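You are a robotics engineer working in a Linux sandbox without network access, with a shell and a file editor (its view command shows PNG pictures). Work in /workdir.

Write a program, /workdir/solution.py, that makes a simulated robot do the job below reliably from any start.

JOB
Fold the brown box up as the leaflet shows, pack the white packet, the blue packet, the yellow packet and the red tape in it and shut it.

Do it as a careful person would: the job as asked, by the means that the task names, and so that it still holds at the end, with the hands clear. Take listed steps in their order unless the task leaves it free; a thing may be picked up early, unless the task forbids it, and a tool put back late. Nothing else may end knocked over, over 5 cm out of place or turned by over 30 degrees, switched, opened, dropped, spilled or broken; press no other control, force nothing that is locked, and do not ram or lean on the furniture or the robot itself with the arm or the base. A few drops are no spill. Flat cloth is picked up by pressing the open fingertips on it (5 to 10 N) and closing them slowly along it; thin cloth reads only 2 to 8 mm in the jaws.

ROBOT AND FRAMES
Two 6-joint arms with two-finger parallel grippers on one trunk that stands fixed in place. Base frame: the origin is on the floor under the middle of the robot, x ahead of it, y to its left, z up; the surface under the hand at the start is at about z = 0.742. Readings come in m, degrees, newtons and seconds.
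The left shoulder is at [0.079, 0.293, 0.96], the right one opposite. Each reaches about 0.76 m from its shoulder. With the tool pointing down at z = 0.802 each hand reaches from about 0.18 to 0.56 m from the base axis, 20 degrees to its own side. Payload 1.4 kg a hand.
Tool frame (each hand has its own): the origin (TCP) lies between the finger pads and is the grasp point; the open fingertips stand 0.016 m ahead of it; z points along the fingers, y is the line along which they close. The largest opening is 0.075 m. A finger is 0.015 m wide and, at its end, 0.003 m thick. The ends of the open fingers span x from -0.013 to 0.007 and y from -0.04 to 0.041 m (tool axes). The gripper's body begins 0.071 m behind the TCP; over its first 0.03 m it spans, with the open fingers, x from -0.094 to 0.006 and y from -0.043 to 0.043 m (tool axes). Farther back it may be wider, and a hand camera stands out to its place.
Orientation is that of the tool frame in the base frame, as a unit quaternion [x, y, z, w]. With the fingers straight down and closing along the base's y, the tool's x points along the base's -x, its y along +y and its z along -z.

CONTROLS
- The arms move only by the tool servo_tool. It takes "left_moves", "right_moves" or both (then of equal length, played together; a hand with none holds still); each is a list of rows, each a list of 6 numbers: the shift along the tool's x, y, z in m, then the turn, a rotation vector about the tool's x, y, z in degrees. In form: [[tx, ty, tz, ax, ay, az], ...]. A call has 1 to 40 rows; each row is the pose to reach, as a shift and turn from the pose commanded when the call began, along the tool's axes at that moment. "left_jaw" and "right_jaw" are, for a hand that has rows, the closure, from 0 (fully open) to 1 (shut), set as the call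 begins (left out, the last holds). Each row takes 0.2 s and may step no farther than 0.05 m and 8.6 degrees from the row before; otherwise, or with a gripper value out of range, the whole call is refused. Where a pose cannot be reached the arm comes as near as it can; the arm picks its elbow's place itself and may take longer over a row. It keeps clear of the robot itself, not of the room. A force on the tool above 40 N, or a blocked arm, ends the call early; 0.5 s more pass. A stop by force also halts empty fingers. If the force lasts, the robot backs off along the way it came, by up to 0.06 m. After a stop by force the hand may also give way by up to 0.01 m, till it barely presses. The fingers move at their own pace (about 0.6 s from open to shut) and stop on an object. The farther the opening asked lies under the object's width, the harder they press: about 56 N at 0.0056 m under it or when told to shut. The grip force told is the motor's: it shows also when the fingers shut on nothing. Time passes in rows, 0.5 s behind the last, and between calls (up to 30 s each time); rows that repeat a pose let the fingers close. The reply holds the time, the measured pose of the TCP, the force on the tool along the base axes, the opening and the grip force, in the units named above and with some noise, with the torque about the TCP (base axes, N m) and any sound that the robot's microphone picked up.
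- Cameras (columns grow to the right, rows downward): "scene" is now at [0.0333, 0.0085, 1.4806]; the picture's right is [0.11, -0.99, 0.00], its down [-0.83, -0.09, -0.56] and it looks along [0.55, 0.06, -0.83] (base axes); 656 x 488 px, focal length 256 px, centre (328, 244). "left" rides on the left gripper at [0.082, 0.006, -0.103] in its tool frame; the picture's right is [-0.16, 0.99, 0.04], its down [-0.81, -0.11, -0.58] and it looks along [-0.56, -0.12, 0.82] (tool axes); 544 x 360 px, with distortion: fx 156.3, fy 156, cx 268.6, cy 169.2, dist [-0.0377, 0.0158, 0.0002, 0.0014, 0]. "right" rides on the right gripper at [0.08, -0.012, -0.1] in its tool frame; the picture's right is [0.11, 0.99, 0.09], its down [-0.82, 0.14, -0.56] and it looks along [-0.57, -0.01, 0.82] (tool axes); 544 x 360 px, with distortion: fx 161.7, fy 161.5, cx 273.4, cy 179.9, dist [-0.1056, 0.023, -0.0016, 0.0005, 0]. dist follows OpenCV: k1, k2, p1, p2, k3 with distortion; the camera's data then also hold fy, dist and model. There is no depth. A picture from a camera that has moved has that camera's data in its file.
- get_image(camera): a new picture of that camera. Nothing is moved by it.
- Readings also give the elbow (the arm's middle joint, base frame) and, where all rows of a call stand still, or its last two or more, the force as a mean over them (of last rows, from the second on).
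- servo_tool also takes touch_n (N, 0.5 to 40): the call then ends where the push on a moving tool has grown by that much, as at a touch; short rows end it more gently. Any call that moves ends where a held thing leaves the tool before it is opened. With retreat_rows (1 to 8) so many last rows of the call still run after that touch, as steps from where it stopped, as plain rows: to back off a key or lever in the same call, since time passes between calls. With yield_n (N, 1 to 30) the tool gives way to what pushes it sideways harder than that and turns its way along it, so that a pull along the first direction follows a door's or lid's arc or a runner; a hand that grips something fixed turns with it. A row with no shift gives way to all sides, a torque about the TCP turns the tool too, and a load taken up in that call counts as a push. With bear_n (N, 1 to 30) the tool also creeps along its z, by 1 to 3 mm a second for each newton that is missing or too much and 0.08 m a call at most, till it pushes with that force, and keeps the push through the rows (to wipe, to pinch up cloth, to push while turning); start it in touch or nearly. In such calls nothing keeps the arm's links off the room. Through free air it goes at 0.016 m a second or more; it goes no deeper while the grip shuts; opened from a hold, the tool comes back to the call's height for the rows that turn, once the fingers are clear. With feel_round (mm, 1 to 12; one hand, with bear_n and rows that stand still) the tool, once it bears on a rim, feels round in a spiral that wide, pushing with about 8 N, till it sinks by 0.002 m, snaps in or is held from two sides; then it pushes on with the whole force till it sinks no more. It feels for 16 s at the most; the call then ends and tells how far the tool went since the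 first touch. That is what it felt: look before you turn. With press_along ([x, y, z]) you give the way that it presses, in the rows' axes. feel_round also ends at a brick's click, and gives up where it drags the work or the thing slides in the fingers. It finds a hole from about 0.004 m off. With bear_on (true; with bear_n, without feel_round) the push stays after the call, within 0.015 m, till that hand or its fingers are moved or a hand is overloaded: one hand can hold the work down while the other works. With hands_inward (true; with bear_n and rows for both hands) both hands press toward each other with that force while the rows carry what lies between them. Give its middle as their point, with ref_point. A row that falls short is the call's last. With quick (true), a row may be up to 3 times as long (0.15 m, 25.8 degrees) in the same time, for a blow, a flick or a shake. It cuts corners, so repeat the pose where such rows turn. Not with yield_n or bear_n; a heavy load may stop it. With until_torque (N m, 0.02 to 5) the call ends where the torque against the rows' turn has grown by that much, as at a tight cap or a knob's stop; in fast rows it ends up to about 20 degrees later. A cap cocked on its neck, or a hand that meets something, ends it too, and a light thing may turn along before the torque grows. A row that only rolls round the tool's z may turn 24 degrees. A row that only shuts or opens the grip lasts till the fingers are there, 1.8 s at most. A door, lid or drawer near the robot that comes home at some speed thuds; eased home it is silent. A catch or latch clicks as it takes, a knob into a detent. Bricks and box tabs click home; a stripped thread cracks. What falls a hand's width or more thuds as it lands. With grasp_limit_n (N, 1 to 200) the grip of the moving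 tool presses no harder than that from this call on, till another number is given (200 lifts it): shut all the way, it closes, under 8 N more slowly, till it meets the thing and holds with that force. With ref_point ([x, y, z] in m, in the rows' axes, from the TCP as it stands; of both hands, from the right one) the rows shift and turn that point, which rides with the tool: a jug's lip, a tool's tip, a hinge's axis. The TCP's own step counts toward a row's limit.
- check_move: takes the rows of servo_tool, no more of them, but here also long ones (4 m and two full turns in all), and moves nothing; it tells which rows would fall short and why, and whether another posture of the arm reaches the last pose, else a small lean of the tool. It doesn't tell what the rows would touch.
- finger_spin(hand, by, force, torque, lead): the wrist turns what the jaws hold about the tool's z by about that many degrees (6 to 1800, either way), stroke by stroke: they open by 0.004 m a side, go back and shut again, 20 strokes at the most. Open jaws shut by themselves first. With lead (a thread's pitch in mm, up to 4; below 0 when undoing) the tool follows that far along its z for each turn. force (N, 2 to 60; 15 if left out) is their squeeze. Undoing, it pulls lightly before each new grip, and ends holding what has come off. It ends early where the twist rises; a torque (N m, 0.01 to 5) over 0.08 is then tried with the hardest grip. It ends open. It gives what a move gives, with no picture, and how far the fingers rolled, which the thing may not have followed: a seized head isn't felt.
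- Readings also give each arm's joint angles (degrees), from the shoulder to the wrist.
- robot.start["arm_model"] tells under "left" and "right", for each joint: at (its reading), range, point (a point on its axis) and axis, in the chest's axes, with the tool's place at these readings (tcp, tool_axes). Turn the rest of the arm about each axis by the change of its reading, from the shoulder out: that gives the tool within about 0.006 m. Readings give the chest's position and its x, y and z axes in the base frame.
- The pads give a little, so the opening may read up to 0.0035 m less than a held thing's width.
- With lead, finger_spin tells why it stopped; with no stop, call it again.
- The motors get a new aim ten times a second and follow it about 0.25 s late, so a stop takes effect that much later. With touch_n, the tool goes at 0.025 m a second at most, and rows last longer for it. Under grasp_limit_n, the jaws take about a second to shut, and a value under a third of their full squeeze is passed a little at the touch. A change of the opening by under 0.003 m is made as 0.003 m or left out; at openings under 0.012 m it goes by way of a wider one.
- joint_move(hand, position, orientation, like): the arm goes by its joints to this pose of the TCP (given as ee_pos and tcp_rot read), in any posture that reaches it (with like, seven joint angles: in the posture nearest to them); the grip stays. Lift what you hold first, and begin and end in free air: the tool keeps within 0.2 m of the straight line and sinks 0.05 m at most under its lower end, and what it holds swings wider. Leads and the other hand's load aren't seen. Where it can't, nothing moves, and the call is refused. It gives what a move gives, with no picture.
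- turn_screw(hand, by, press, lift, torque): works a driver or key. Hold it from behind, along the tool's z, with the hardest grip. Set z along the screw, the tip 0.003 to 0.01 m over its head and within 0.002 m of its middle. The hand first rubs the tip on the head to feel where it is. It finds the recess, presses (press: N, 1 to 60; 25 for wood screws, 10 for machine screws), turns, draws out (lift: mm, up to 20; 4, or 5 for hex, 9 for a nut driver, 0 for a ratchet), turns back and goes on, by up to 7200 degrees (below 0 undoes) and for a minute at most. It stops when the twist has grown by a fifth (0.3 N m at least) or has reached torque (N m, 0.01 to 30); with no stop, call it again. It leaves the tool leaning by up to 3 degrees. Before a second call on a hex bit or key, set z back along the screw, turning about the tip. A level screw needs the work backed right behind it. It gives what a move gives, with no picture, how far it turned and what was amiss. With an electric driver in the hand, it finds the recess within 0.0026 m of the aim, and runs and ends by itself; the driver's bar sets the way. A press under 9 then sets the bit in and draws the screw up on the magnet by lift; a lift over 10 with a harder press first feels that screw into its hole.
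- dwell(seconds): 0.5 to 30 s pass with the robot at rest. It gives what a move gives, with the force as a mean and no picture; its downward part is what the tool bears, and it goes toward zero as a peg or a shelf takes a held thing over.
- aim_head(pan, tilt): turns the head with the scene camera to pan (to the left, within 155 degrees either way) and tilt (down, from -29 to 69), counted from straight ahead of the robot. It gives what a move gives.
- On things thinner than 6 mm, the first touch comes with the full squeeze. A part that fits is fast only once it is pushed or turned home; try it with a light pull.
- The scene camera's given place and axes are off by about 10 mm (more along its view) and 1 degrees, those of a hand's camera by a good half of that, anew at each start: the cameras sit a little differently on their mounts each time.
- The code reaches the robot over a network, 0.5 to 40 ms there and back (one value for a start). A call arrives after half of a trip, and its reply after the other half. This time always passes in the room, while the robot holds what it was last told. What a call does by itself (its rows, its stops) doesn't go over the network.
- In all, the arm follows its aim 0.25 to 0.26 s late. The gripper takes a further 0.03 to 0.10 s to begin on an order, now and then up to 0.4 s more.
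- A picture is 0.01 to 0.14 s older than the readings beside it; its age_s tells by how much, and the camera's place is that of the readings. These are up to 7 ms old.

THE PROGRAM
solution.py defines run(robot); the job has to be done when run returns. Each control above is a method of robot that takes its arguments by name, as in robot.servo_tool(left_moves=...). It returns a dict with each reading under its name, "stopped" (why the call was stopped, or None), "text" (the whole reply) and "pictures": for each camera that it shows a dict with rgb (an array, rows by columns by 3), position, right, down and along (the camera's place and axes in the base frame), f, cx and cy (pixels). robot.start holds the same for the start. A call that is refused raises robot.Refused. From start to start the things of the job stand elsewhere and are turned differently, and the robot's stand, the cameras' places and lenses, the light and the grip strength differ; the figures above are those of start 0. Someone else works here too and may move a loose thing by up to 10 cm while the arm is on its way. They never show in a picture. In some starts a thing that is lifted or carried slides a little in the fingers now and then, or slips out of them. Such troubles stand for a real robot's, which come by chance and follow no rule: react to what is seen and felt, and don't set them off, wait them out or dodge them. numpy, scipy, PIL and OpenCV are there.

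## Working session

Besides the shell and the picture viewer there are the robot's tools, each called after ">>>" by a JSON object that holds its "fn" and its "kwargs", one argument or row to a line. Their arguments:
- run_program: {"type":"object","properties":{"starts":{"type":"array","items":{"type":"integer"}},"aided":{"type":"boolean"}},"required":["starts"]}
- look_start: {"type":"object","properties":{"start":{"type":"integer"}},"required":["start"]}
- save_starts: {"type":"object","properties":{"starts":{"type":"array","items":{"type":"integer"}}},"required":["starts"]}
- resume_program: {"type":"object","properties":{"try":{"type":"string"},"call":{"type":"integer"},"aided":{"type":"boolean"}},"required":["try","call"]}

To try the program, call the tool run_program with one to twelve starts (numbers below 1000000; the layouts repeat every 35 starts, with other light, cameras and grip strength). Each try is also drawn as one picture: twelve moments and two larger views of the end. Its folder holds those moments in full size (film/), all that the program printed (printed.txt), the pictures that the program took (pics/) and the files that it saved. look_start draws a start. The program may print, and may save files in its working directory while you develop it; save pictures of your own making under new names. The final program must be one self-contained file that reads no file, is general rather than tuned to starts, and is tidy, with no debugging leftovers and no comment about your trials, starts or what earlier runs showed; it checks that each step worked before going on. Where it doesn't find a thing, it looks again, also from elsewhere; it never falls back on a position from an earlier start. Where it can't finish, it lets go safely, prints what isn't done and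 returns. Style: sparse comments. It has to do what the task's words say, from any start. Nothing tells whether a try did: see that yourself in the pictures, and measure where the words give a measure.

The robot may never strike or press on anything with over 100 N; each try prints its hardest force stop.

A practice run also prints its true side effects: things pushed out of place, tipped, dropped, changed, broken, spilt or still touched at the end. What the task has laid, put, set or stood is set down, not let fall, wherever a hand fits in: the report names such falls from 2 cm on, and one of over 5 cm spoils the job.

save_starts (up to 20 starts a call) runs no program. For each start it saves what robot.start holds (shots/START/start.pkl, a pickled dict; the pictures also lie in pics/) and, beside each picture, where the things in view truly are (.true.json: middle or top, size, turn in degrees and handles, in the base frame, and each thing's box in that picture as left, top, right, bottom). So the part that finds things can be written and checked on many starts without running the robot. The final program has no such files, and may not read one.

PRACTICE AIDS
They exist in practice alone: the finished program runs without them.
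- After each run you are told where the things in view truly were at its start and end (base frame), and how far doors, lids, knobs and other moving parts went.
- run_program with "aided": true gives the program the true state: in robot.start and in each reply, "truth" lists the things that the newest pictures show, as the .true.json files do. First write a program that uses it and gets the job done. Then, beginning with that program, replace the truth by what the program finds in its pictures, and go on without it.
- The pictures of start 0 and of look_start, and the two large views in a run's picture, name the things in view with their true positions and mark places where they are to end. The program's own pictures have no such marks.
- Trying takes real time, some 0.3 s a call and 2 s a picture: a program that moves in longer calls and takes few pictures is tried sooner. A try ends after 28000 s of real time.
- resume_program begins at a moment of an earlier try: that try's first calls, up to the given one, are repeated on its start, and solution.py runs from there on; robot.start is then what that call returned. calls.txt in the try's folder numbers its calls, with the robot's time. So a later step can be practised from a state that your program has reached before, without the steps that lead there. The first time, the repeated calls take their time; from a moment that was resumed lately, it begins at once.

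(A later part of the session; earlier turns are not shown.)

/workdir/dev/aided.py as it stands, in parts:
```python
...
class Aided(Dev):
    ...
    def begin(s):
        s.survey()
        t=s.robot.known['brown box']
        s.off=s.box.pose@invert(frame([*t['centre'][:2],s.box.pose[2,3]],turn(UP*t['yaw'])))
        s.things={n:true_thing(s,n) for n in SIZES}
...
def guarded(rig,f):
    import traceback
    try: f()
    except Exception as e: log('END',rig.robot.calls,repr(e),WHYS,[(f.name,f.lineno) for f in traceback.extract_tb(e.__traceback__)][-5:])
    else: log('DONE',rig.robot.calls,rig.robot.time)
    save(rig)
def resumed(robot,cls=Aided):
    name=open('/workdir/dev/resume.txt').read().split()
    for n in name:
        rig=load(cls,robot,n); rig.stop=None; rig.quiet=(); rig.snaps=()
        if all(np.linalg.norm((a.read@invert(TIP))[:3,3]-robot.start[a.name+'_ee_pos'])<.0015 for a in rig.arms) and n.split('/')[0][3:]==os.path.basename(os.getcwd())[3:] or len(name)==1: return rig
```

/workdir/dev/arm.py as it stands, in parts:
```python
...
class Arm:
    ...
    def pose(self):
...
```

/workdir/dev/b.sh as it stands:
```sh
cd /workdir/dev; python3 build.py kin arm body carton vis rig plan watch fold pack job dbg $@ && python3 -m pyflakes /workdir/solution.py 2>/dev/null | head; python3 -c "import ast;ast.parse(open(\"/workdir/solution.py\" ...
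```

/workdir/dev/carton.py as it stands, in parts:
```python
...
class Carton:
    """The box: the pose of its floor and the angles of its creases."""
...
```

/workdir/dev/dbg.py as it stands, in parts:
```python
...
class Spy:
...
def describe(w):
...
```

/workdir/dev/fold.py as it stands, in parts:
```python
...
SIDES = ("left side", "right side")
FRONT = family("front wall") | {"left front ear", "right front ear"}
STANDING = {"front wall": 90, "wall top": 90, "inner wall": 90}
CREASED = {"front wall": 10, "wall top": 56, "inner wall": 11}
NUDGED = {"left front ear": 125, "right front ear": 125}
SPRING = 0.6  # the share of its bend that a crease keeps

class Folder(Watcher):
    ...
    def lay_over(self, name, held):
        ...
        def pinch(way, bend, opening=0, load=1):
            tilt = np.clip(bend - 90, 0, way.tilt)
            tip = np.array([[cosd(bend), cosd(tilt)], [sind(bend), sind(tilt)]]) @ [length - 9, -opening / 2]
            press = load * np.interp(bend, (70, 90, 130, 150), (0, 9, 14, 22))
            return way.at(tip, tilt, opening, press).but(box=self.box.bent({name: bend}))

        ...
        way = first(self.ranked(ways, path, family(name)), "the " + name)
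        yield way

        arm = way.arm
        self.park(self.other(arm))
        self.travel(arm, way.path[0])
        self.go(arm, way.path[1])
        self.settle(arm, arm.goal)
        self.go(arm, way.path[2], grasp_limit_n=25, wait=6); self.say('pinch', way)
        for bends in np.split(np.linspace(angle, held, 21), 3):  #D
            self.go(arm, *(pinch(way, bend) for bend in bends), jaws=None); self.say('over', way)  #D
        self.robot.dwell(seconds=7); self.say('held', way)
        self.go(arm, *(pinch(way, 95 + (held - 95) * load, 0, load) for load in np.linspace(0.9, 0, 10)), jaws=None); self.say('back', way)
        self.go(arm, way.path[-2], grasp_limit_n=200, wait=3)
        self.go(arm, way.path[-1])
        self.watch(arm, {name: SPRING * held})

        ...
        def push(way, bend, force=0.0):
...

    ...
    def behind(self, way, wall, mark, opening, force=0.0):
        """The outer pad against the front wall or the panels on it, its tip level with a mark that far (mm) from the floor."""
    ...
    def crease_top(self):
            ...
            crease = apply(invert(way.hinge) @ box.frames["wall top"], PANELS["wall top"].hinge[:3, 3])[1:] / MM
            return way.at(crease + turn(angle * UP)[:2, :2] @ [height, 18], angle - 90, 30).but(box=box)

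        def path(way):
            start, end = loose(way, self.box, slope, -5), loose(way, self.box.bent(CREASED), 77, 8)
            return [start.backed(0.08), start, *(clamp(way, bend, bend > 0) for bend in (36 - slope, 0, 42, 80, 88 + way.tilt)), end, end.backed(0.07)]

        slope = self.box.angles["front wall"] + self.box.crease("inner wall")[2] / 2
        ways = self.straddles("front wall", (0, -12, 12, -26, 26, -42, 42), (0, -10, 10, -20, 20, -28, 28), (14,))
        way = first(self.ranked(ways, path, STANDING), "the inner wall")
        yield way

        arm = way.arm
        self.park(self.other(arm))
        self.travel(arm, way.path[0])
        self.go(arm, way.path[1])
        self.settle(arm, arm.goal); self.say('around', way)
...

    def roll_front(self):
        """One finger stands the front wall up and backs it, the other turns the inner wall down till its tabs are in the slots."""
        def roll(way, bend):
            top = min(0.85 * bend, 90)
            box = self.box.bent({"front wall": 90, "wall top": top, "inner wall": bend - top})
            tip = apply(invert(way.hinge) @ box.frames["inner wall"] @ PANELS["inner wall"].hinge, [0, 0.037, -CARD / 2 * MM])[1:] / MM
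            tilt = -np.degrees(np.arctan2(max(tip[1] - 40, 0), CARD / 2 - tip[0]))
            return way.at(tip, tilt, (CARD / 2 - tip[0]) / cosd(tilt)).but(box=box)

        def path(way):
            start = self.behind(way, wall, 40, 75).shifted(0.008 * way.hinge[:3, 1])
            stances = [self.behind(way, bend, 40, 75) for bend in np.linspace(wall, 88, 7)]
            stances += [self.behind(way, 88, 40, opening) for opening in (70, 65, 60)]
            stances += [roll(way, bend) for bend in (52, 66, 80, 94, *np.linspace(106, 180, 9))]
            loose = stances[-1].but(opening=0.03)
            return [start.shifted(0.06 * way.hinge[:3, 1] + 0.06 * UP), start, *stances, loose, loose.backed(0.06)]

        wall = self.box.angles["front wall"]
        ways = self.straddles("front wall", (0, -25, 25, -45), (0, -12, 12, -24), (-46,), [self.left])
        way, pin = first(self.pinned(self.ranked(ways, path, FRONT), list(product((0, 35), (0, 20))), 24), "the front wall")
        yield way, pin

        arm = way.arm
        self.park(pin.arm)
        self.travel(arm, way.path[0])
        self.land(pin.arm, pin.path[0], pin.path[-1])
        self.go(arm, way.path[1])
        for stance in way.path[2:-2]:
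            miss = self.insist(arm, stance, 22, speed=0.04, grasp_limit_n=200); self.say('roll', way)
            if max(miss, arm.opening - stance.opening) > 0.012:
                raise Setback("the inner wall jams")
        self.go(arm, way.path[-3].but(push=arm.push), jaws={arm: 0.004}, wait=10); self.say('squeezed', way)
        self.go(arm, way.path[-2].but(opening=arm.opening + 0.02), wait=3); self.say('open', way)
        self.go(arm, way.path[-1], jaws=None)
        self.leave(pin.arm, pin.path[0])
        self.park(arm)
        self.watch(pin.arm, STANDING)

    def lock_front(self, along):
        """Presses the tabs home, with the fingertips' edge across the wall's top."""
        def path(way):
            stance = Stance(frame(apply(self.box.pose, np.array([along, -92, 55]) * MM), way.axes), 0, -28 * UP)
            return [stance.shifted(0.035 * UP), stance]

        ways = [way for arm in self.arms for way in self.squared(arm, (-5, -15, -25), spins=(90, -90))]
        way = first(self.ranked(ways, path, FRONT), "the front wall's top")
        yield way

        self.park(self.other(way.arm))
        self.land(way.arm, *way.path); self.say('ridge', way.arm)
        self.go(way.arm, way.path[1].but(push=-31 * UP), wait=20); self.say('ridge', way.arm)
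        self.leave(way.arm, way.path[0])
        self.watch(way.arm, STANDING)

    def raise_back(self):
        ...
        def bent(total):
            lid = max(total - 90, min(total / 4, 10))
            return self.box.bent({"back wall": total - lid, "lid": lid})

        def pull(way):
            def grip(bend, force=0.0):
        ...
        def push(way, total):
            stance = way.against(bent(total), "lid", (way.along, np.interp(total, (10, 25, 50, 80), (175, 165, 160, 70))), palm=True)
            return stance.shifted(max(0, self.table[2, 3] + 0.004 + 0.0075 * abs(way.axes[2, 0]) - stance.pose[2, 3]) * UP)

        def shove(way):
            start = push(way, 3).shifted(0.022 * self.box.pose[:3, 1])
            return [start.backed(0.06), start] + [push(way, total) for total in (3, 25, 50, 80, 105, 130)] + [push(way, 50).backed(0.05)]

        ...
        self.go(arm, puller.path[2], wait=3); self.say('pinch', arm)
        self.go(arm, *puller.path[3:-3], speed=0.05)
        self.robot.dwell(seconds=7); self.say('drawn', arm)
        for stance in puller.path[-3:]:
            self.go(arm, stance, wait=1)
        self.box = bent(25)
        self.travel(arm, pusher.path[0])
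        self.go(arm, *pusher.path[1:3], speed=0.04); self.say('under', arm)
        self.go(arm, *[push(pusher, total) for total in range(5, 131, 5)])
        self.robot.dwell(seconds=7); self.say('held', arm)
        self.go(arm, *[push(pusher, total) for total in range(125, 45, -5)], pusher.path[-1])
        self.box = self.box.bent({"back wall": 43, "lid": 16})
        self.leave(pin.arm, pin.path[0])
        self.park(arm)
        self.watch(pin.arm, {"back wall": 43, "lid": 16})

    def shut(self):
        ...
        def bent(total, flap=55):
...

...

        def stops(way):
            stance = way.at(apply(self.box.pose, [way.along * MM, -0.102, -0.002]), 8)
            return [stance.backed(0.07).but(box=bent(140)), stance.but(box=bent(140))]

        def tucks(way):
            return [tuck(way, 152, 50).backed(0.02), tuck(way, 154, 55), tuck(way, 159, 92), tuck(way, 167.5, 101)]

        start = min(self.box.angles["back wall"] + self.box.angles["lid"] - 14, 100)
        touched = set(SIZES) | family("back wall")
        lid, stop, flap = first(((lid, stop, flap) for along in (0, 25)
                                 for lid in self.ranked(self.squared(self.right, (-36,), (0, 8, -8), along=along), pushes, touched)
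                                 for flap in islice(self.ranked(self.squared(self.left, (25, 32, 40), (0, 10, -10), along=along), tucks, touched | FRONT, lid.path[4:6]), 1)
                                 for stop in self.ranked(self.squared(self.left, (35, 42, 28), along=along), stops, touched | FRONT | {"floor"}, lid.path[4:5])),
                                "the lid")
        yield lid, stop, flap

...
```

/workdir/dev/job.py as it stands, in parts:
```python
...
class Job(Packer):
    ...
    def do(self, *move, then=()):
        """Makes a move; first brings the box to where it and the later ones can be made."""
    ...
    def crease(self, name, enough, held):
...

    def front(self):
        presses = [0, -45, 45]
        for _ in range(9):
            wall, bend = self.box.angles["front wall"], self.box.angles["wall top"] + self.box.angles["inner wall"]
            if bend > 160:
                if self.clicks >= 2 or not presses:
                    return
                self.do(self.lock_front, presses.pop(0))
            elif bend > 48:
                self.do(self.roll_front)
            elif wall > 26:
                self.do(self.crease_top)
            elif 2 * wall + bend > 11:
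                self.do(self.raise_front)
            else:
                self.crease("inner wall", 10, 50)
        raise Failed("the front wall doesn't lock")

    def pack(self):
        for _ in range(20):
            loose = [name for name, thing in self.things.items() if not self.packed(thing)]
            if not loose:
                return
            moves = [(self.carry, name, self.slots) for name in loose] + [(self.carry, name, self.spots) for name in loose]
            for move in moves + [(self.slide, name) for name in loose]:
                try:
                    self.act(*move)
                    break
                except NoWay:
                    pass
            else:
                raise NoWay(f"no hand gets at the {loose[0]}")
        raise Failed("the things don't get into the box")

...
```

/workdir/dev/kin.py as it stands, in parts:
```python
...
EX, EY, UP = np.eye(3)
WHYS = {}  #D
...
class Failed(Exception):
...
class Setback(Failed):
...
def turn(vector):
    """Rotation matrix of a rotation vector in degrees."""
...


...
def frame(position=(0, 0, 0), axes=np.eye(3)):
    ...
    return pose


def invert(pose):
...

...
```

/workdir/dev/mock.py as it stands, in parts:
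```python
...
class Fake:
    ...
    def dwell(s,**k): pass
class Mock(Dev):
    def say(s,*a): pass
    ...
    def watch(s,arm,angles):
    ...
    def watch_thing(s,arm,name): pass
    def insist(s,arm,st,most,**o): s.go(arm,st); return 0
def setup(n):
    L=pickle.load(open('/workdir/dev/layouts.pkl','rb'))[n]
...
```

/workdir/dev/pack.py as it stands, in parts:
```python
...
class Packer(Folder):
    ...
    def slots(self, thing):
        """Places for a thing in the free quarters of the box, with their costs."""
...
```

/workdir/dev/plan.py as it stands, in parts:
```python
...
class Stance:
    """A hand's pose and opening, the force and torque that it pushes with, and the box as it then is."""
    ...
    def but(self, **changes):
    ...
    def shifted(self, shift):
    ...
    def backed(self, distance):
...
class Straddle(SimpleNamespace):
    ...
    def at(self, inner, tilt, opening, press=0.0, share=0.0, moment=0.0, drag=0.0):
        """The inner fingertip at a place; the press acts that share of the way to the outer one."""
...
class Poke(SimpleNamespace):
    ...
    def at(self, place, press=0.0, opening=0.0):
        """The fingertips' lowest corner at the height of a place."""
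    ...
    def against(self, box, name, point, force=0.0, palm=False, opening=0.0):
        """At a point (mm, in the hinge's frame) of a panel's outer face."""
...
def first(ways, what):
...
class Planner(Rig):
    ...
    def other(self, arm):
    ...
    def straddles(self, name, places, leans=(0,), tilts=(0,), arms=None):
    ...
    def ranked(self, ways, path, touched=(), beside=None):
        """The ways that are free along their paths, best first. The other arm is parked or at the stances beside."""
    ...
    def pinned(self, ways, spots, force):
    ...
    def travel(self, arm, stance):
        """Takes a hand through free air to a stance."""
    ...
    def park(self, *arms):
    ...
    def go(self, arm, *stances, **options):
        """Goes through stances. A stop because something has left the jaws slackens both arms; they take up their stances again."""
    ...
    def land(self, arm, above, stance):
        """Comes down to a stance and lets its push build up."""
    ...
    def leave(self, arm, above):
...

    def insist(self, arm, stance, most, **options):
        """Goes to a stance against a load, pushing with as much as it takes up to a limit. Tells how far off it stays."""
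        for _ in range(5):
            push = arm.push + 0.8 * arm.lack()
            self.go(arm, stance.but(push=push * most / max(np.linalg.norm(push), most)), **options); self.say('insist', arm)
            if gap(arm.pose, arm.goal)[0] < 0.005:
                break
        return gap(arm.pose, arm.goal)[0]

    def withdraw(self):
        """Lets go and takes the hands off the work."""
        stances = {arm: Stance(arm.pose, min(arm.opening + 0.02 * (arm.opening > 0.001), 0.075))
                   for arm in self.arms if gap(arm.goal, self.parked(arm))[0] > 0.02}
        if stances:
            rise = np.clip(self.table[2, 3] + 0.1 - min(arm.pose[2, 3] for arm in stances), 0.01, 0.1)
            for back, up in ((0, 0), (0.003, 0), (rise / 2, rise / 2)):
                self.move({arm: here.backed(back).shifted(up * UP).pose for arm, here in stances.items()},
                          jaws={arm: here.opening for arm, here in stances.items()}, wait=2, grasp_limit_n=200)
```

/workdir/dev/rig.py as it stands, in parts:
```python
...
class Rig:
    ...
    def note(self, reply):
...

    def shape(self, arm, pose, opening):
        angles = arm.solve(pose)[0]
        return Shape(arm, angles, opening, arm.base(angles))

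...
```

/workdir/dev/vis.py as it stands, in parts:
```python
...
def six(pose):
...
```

```bash
cd /workdir/dev && mkdir -p old/v3 && cp *.py old/v3/ && python3 - <<'E'
import re
s=open('fold.py').read()
a=s.index('    def roll_front(self):'); b=s.index('    def lock_front(self, along):')
s=s[:a]+'''    def roll_front(self):
        """One finger stands the front wall up and backs it, the other turns the inner wall down."""
        def path(way):
            start = self.behind(way, wall, 40, 75).shifted(0.008 * way.hinge[:3, 1])
            stances = [self.behind(way, bend, 40, 75, bend / 30) for bend in np.linspace(wall, 86, 7)]
            stances += [self.behind(way, 86, 40, opening, 2) for opening in (69, 63, 57, 51, 45)]
            for *tip, tilt, bend, drag, press in ROLL:
                box = self.box.bent({"front wall": 90, "wall top": min(0.8 * bend, 90), "inner wall": max(0.2 * bend, bend - 90)})
                stances.append(way.at(tip, tilt, 38, press, drag=drag).but(box=box))
            return [start.shifted(0.06 * way.hinge[:3, 1] + 0.06 * UP), start, *stances, stances[-1].backed(0.07)]

        wall = self.box.angles["front wall"]
        ways = self.straddles("front wall", (0, -25, 25, -45), (0, -12, 12, -24), (-46,), [self.left])
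        way, pin = first(self.pinned(self.ranked(ways, path, FRONT), list(product((0, 35), (0, 20))), 22), "the front wall")
        yield way, pin

        arm, self.clicks = way.arm, 0
        self.park(pin.arm)
        self.travel(arm, way.path[0])
        self.land(pin.arm, pin.path[0], pin.path[-1])
        self.go(arm, way.path[1])
        self.go(arm, *way.path[2:9], speed=0.04, grasp_limit_n=200); self.say('lift', way)
        for stance in way.path[9:15]:
            self.go(arm, stance); self.say('close', way)
        for part in (way.path[15:18], way.path[18:20], way.path[20:-1]):  #D
            self.go(arm, *part, speed=0.03, wait=2); self.say('roll', way)  #D
        for press in (13, 20):
            if (arm.pose - arm.goal)[2, 3] > 0.008:
                self.go(arm, way.path[-2].but(push=-press * UP), wait=3); self.say('more', way)
        if (arm.pose - arm.goal)[2, 3] > 0.012:
            raise Setback("the inner wall jams")
        self.squeeze_front(way)
        self.leave(pin.arm, pin.path[0])
        self.park(arm)
        self.watch(pin.arm, STANDING)

    def squeeze_front(self, way):
        """Presses the walls together at their feet, then lets go little by little so that the tabs drop into their slots."""
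        def around(opening, press=0.0):
            return way.at((-3.3 - opening / 2, 6), 0, opening, press, 0.5)

        self.go(way.arm, way.at(ROLL[-1][:2], 0, 38, 1))
        self.go(way.arm, around(9, 1), jaws={way.arm: 0}, grasp_limit_n=200, wait=5); self.say('squeezed', way)
        for limit in (20, 12, 7):
            self.go(way.arm, around(9, 9), jaws={way.arm: 0}, grasp_limit_n=limit, wait=3); self.say('eased', way)
        self.go(way.arm, around(30), grasp_limit_n=200, wait=3); self.say('open', way)
        self.go(way.arm, around(30).backed(0.07))

    def mend_front(self):
        """Squeezes the standing front walls once more."""
        def path(way):
            return [way.at(ROLL[-1][:2], 0, 38).backed(distance) for distance in (0.07, 0)]

        way = first(self.ranked(self.straddles("front wall", (0, -25, 25), (0, -12, 12, -24, 24)), path, FRONT), "the front wall")
        yield way

        self.park(self.other(way.arm))
        self.travel(way.arm, way.path[0])
        self.squeeze_front(way)
        self.watch(way.arm, STANDING)

'''+s[b:]
s=s.replace('''SPRING = 0.6''','''# The inner fingertip's way (mm out from the front crease and up), the hand's tilt, the inner wall's bend, and newtons in and down.
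ROLL = ((-27, 66, -44, 60, 3, 2), (-30, 61, -35, 70, 3, 5), (-32, 56, -24, 82, 2, 8), (-32.5, 52, -18, 92, 1, 11),
        (-32.5, 42, -10, 110, 0, 12), (-32.5, 32, 0, 126, 0, 12), (-32.5, 18, 0, 142, 0, 10), (-32.5, 7, 0, 149, 0, 6))
SPRING = 0.6''')
s=s.replace('''[length - 9, -opening / 2]''','''[length - 6.5, -opening / 2]''')
s=s.replace('''np.interp(bend, (70, 90, 130, 150), (0, 9, 14, 22))''','''np.interp(bend, (70, 90, 130, 150), (0, 9, 17, 22 if name in SIDES else 12))''')
s=s.replace('''self.go(arm, way.path[2], grasp_limit_n=25, wait=6); self.say('pinch', way)
        for bends in np.split(np.linspace(angle, held, 21), 3):  #D
            self.go(arm, *(pinch(way, bend) for bend in bends), jaws=None); self.say('over', way)  #D
''','''self.go(arm, Stance(arm.goal), grasp_limit_n=25, wait=6); self.say('pinch', way)
        self.go(arm, *(pinch(way, bend) for bend in np.linspace(angle, held, 21)), jaws=None)
''')
s=s.replace('(0, -10, 10, -20, 20, -28, 28), (14,))','(0, -10, 10, -20, 20, -28, 28), (5,))')
s=s.replace('CREASED = {"front wall": 10, "wall top": 56, "inner wall": 11}','CREASED = {"front wall": 10, "wall top": 51, "inner wall": 8}')
s=s.replace('self.box.bent(CREASED), 77, 8)','self.box.bent(CREASED), 72, 8)')
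s=s.replace('self.robot.dwell(seconds=','self.dwell(')
open('fold.py','w').write(s)

s=open('plan.py').read()
a=s.index('    def insist('); b=s.index('    def withdraw(')
s=s[:a]+s[b:]
open('plan.py','w').write(s)

s=open('rig.py').read()
s=s.replace('''    def shape(self, arm, pose, opening):''','''    def dwell(self, seconds):
        self.note(self.robot.dwell(seconds=seconds))

    def shape(self, arm, pose, opening):''')
open('rig.py','w').write(s)

s=open('job.py').read()
a=s.index('    def front(self):'); b=s.index('    def pack(self):')
s=s[:a]+'''    def front(self):
        mends = [(self.lock_front, 0), (self.mend_front,), (self.lock_front, -45), (self.lock_front, 45)]
        for _ in range(14):
            wall, bend = self.box.angles["front wall"], self.box.angles["wall top"] + self.box.angles["inner wall"]
            if bend > 160:
                if self.clicks >= 2 or not mends:
                    return
                self.do(*mends.pop(0))
            elif bend > 42:
                self.do(self.roll_front)
            elif wall > 26:
                self.do(self.crease_top)
            else:
                self.crease("inner wall", max(10, bend + 3), 50)
                self.do(self.raise_front)
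        raise Failed("the front wall doesn't lock")

'''+s[b:]
open('job.py','w').write(s)
s=open('mock.py').read()
s=s.replace("    def insist(s,arm,st,most,**o): s.go(arm,st); return 0\n","    def dwell(s,t): pass\n")
open('mock.py','w').write(s)
E
cat > x4.py <<'E'
from aided import *
def run(robot):
    s=resumed(robot); s.record=False; s.quiet=('close',)
    guarded(s,s.front)
E
OMP_NUM_THREADS=1 STOP=drag python3 - <<'E'
import sys; sys.path.insert(0,'/workdir/dev')
import os; os.chdir('/tmp')
from mock import *
m=setup(8); m.stop=None
m.box=Carton(frame([.42,-.02,m.box.pose[2,3]],turn(180*UP)),{**STANDING,'left side':90,'right side':90,'left front ear':90,'right front ear':90,'left back ear':86,'right back ear':86,'left wing':95,'right wing':95,'flap':56})
print(six(m.table), six(invert(m.table)@m.box.pose))
for f in (m.raise_back,m.shut):
    WHYS.clear()
    try: print([describe(w) for w in next(f())])
    except NoWay as e: print(e,WHYS)
E
```

```text
[ 305.2 -131.4  740.     0.     0.     0.7] [116.1 110.1   1.5   0.    0.  179.3]
no hand gets at the lid {'reach': 57, 'touched': 3, 'touched2': 13, 'touched1': 3}
no hand gets at the lid {'reach': 6, 'table0': 6}
```

```bash
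cd /workdir/dev && cat > t4.py <<'E'
import sys; sys.path.insert(0,'/workdir/dev')
import os; os.chdir('/tmp')
from mock import *
class M(Mock):
    def ease(s,arm,path,touched,others):
        e=Mock.ease(s,arm,path,touched,others); s.tr.append((arm.name[0],len(path),round(e,1),s.why)); return e
m=setup(8); m.stop=None; m.__class__=M
m.box=Carton(frame([.42,-.02,m.box.pose[2,3]],turn(180*UP)),{**STANDING,'left side':90,'right side':90,'left front ear':90,'right front ear':90,'left back ear':86,'right back ear':86,'left wing':95,'right wing':95,'flap':56})
for f in (m.raise_back,m.shut):
    m.tr=[]
    try: print([describe(w) for w in next(f())])
    except NoWay as e: print(e)
    print([t for t in m.tr if t[3]!='reach'])
E
OMP_NUM_THREADS=1 python3 t4.py; ls old/v1; sed -n 1,60p old/v1/x4.py | cut -c1-220
```

```text
no hand gets at the lid
[('r', 12, np.float64(0.2), 'touched'), ('r', 12, np.float64(0.4), 'touched'), ('r', 12, 1.0, 'touched'), ('r', 9, np.float64(-1.1), 'touched2'), ('r', 9, np.float64(-1.1), 'touched2'), ('r', 9, np.float64(-0.7), 'touched2'), ('r', 9, np.float64(-0.7), 'touched2'), ('r', 9, np.float64(-1.1), 'touched2'), ('r', 9, np.float64(-1.1), 'touched2'), ('r', 9, np.float64(-0.6), 'touched2'), ('r', 9, np.float64(-0.6), 'touched2'), ('r', 9, np.float64(-1.2), 'touched2'), ('r', 9, np.float64(-1.2), 'touched2'), ('r', 9, np.float64(-0.8), 'touched2'), ('r', 9, np.float64(-0.2), 'touched1'), ('r', 9, np.float64(-1.4), 'touched2'), ('r', 9, np.float64(-1.2), 'touched2'), ('r', 9, np.float64(-0.3), 'touched1'), ('r', 9, np.float64(-0.2), 'touched1')]
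no hand gets at the lid
[('r', 8, np.float64(-6.8), 'table0'), ('r', 8, np.float64(-7.6), 'table0'), ('r', 8, np.float64(-7.2), 'table0'), ('r', 8, np.float64(-6.8), 'table0'), ('r', 8, np.float64(-7.6), 'table0'), ('r', 8, np.float64(-7.2), 'table0')]
arm.py
body.py
build.py
carton.py
dbg.py
fold.py
kin.py
mont.py
plan.py
rig0.py
show.py
survey.py
t11.py
t12.py
t13.py
t14.py
t15.py
t16.py
vis0.py
x1.py
x5.py
x6.pysed: can't read old/v1/x4.py: No such file or directory
```

```bash
cd /workdir/dev && python3 - <<'E'
s=open('fold.py').read()
s=s.replace('''            return self.box.bent({"back wall": total - lid, "lid": lid})

        def pull''','''            return self.box.bent({"back wall": total - lid, "lid": lid, "flap": 70})

        def pull''')
s=s.replace('''            stance = way.against(bent(total), "lid", (way.along, np.interp(total, (10, 25, 50, 80), (175, 165, 160, 70))), palm=True)
            return stance.shifted(max(0, self.table[2, 3] + 0.004 + 0.0075 * abs(way.axes[2, 0]) - stance.pose[2, 3]) * UP)
''','''            return way.against(bent(total), "lid", (way.along, np.interp(total, (10, 25, 50, 80), (170, 165, 160, 70))), palm=True)
''')
s=s.replace('''            start = push(way, 3).shifted(0.022 * self.box.pose[:3, 1])
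            return [start.backed(0.06), start] + [push(way, total) for total in (3, 25, 50, 80, 105, 130)] + [push(way, 50).backed(0.05)]''','''            start = push(way, 12).shifted(0.02 * self.box.pose[:3, 1])
            return [start.backed(0.05), start] + [push(way, total) for total in (12, 25, 50, 80, 105, 130)] + [push(way, 50).backed(0.05)]''')
s=s.replace('range(5, 131, 5)','range(15, 131, 5)')
s=s.replace('''start = min(self.box.angles["back wall"] + self.box.angles["lid"] - 14, 100)''','''start = np.clip(self.box.angles["back wall"] + self.box.angles["lid"] - 14, 45, 100)''')
open('fold.py','w').write(s)
E
OMP_NUM_THREADS=1 python3 t4.py
```

```text
['r(0,180,30,60)1.0', 'r(-40,0,180,0)0.2', 'l(15,45,0)1.0']
[('r', 12, np.float64(0.2), 'touched'), ('r', 12, np.float64(0.4), 'touched'), ('r', 12, 1.0, 'touched'), ('r', 9, np.float64(0.2), 'touched'), ('r', 9, np.float64(0.2), 'touched'), ('r', 9, np.float64(-0.2), 'touched5'), ('r', 9, np.float64(-0.2), 'touched5'), ('r', 9, np.float64(0.3), 'touched'), ('r', 9, np.float64(0.3), 'plate'), ('r', 9, np.float64(-0.1), 'touched2'), ('r', 9, np.float64(-0.1), 'touched2'), ('r', 9, np.float64(0.0), 'touched'), ('r', 9, np.float64(-0.1), 'touched2'), ('r', 9, np.float64(-0.3), 'touched2'), ('r', 9, np.float64(-0.4), 'touched2'), ('r', 9, np.float64(-0.4), 'touched2'), ('r', 9, np.float64(-0.2), 'touched2'), ('l', 3, np.float64(-0.4), 'arm2'), ('l', 3, np.float64(-0.3), 'arm1'), ('l', 3, np.float64(0.0), 'things'), ('l', 3, np.float64(-0.8), 'arm2'), ('l', 3, np.float64(-0.4), 'arm1'), ('l', 3, np.float64(-0.2), 'arm2'), ('l', 3, np.float64(-0.5), 'arm2'), ('l', 3, 1.0, 'things')]
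['r(-36,0,180,0)0.8', 'l(35,0,180,0)1.0', 'l(25,0,180,0)1.0']
[('r', 8, np.float64(0.8), 'things'), ('r', 8, np.float64(0.8), 'things'), ('l', 4, 1.0, 'arm'), ('l', 2, 1.0, 'table')]
```

```bash
cd /workdir/dev && python3 - <<'E'
s=open('fold.py').read()
s=s.replace('''            return way.against(bent(total), "lid", (way.along, np.interp(total, (10, 25, 50, 80), (170, 165, 160, 70))), palm=True)
''','''            reach = np.interp(total, (10, 25, 50, 80), (170, 165, 160, 70))
            return way.against(bent(total), "lid", (way.along, reach), palm=True).but(box=bent(total + 6))
''')
open('fold.py','w').write(s)
E
OMP_NUM_THREADS=1 python3 t4.py | cut -c1-400; export OMP_NUM_THREADS=1; (timeout 500 python3 mock.py 3 4 5 & timeout 500 python3 mock.py 8 18 24; wait)
```

```text
['r(0,180,30,60)1.0', 'r(-40,0,180,40)0.9', 'l(15,45,0)1.0']
[('r', 12, np.float64(0.2), 'touched'), ('r', 12, np.float64(0.4), 'touched'), ('r', 12, 1.0, 'touched'), ('r', 9, np.float64(0.4), 'touched'), ('r', 9, np.float64(0.9), 'touched'), ('l', 3, np.float64(0.6), 'arm'), ('l', 3, np.float64(-0.3), 'arm1'), ('l', 3, np.float64(0.0), 'things'), ('l', 3, np.float64(-0.4), 'arm2'), ('l', 3, np.float64(-0.4), 'arm1'), ('l', 3, np.float64(0.1), 'things'), ('
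['r(-36,0,180,0)0.8', 'l(35,0,180,0)1.0', 'l(25,0,180,0)1.0']
[('r', 8, np.float64(0.8), 'things'), ('r', 8, np.float64(0.8), 'things'), ('l', 4, 1.0, 'arm'), ('l', 2, 1.0, 'table')]
8 10s drags 2 carries 4 slides 0 lacks 1 ok
3 13s drags 2 carries 5 slides 0 lacks 1 ok
18 10s drags 2 carries 4 slides 0 lacks 1 ok
4 11s drags 1 carries 4 slides 0 lacks 1 ok
5 9s drags 1 carries 4 slides 0 lacks 1 ok
24 15s drags 1 carries 6 slides 0 lacks 1 ok
```

```bash
cd /workdir/dev && grep -B1 lacks /tmp/mock/{8,3,18,4}/log.txt; cat > x2.py <<'E'
from aided import *
def run(robot):
    rig=Aided(Spy(robot)); rig.begin(); rig.stop=None; rig.quiet=('tilt','press','close','start','squeeze','stand','pinched','dragged','break')
    guarded(rig,rig.work)
E
bash b.sh aided x2
```

```text
/tmp/mock/8/log.txt-0 shut r(-36,8,180,0)0.8 l(35,0,180,0)1.0 l(25,0,180,0)1.0
/tmp/mock/8/log.txt:  travel lacks -0.7 2 left
--
/tmp/mock/3/log.txt-0 shut r(-36,0,180,0)1.0 l(35,0,180,0)1.0 l(25,0,180,0)1.0
/tmp/mock/3/log.txt:  travel lacks -0.7 2 left
--
/tmp/mock/18/log.txt-0 shut r(-36,8,180,0)0.8 l(35,0,180,0)1.0 l(25,0,180,0)1.0
/tmp/mock/18/log.txt:  travel lacks -0.8 2 left
--
/tmp/mock/4/log.txt-0 shut r(-36,8,180,0)0.8 l(35,0,180,0)1.0 l(25,0,180,0)1.0
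/tmp/mock/4/log.txt:  travel lacks -0.7 2 left
```

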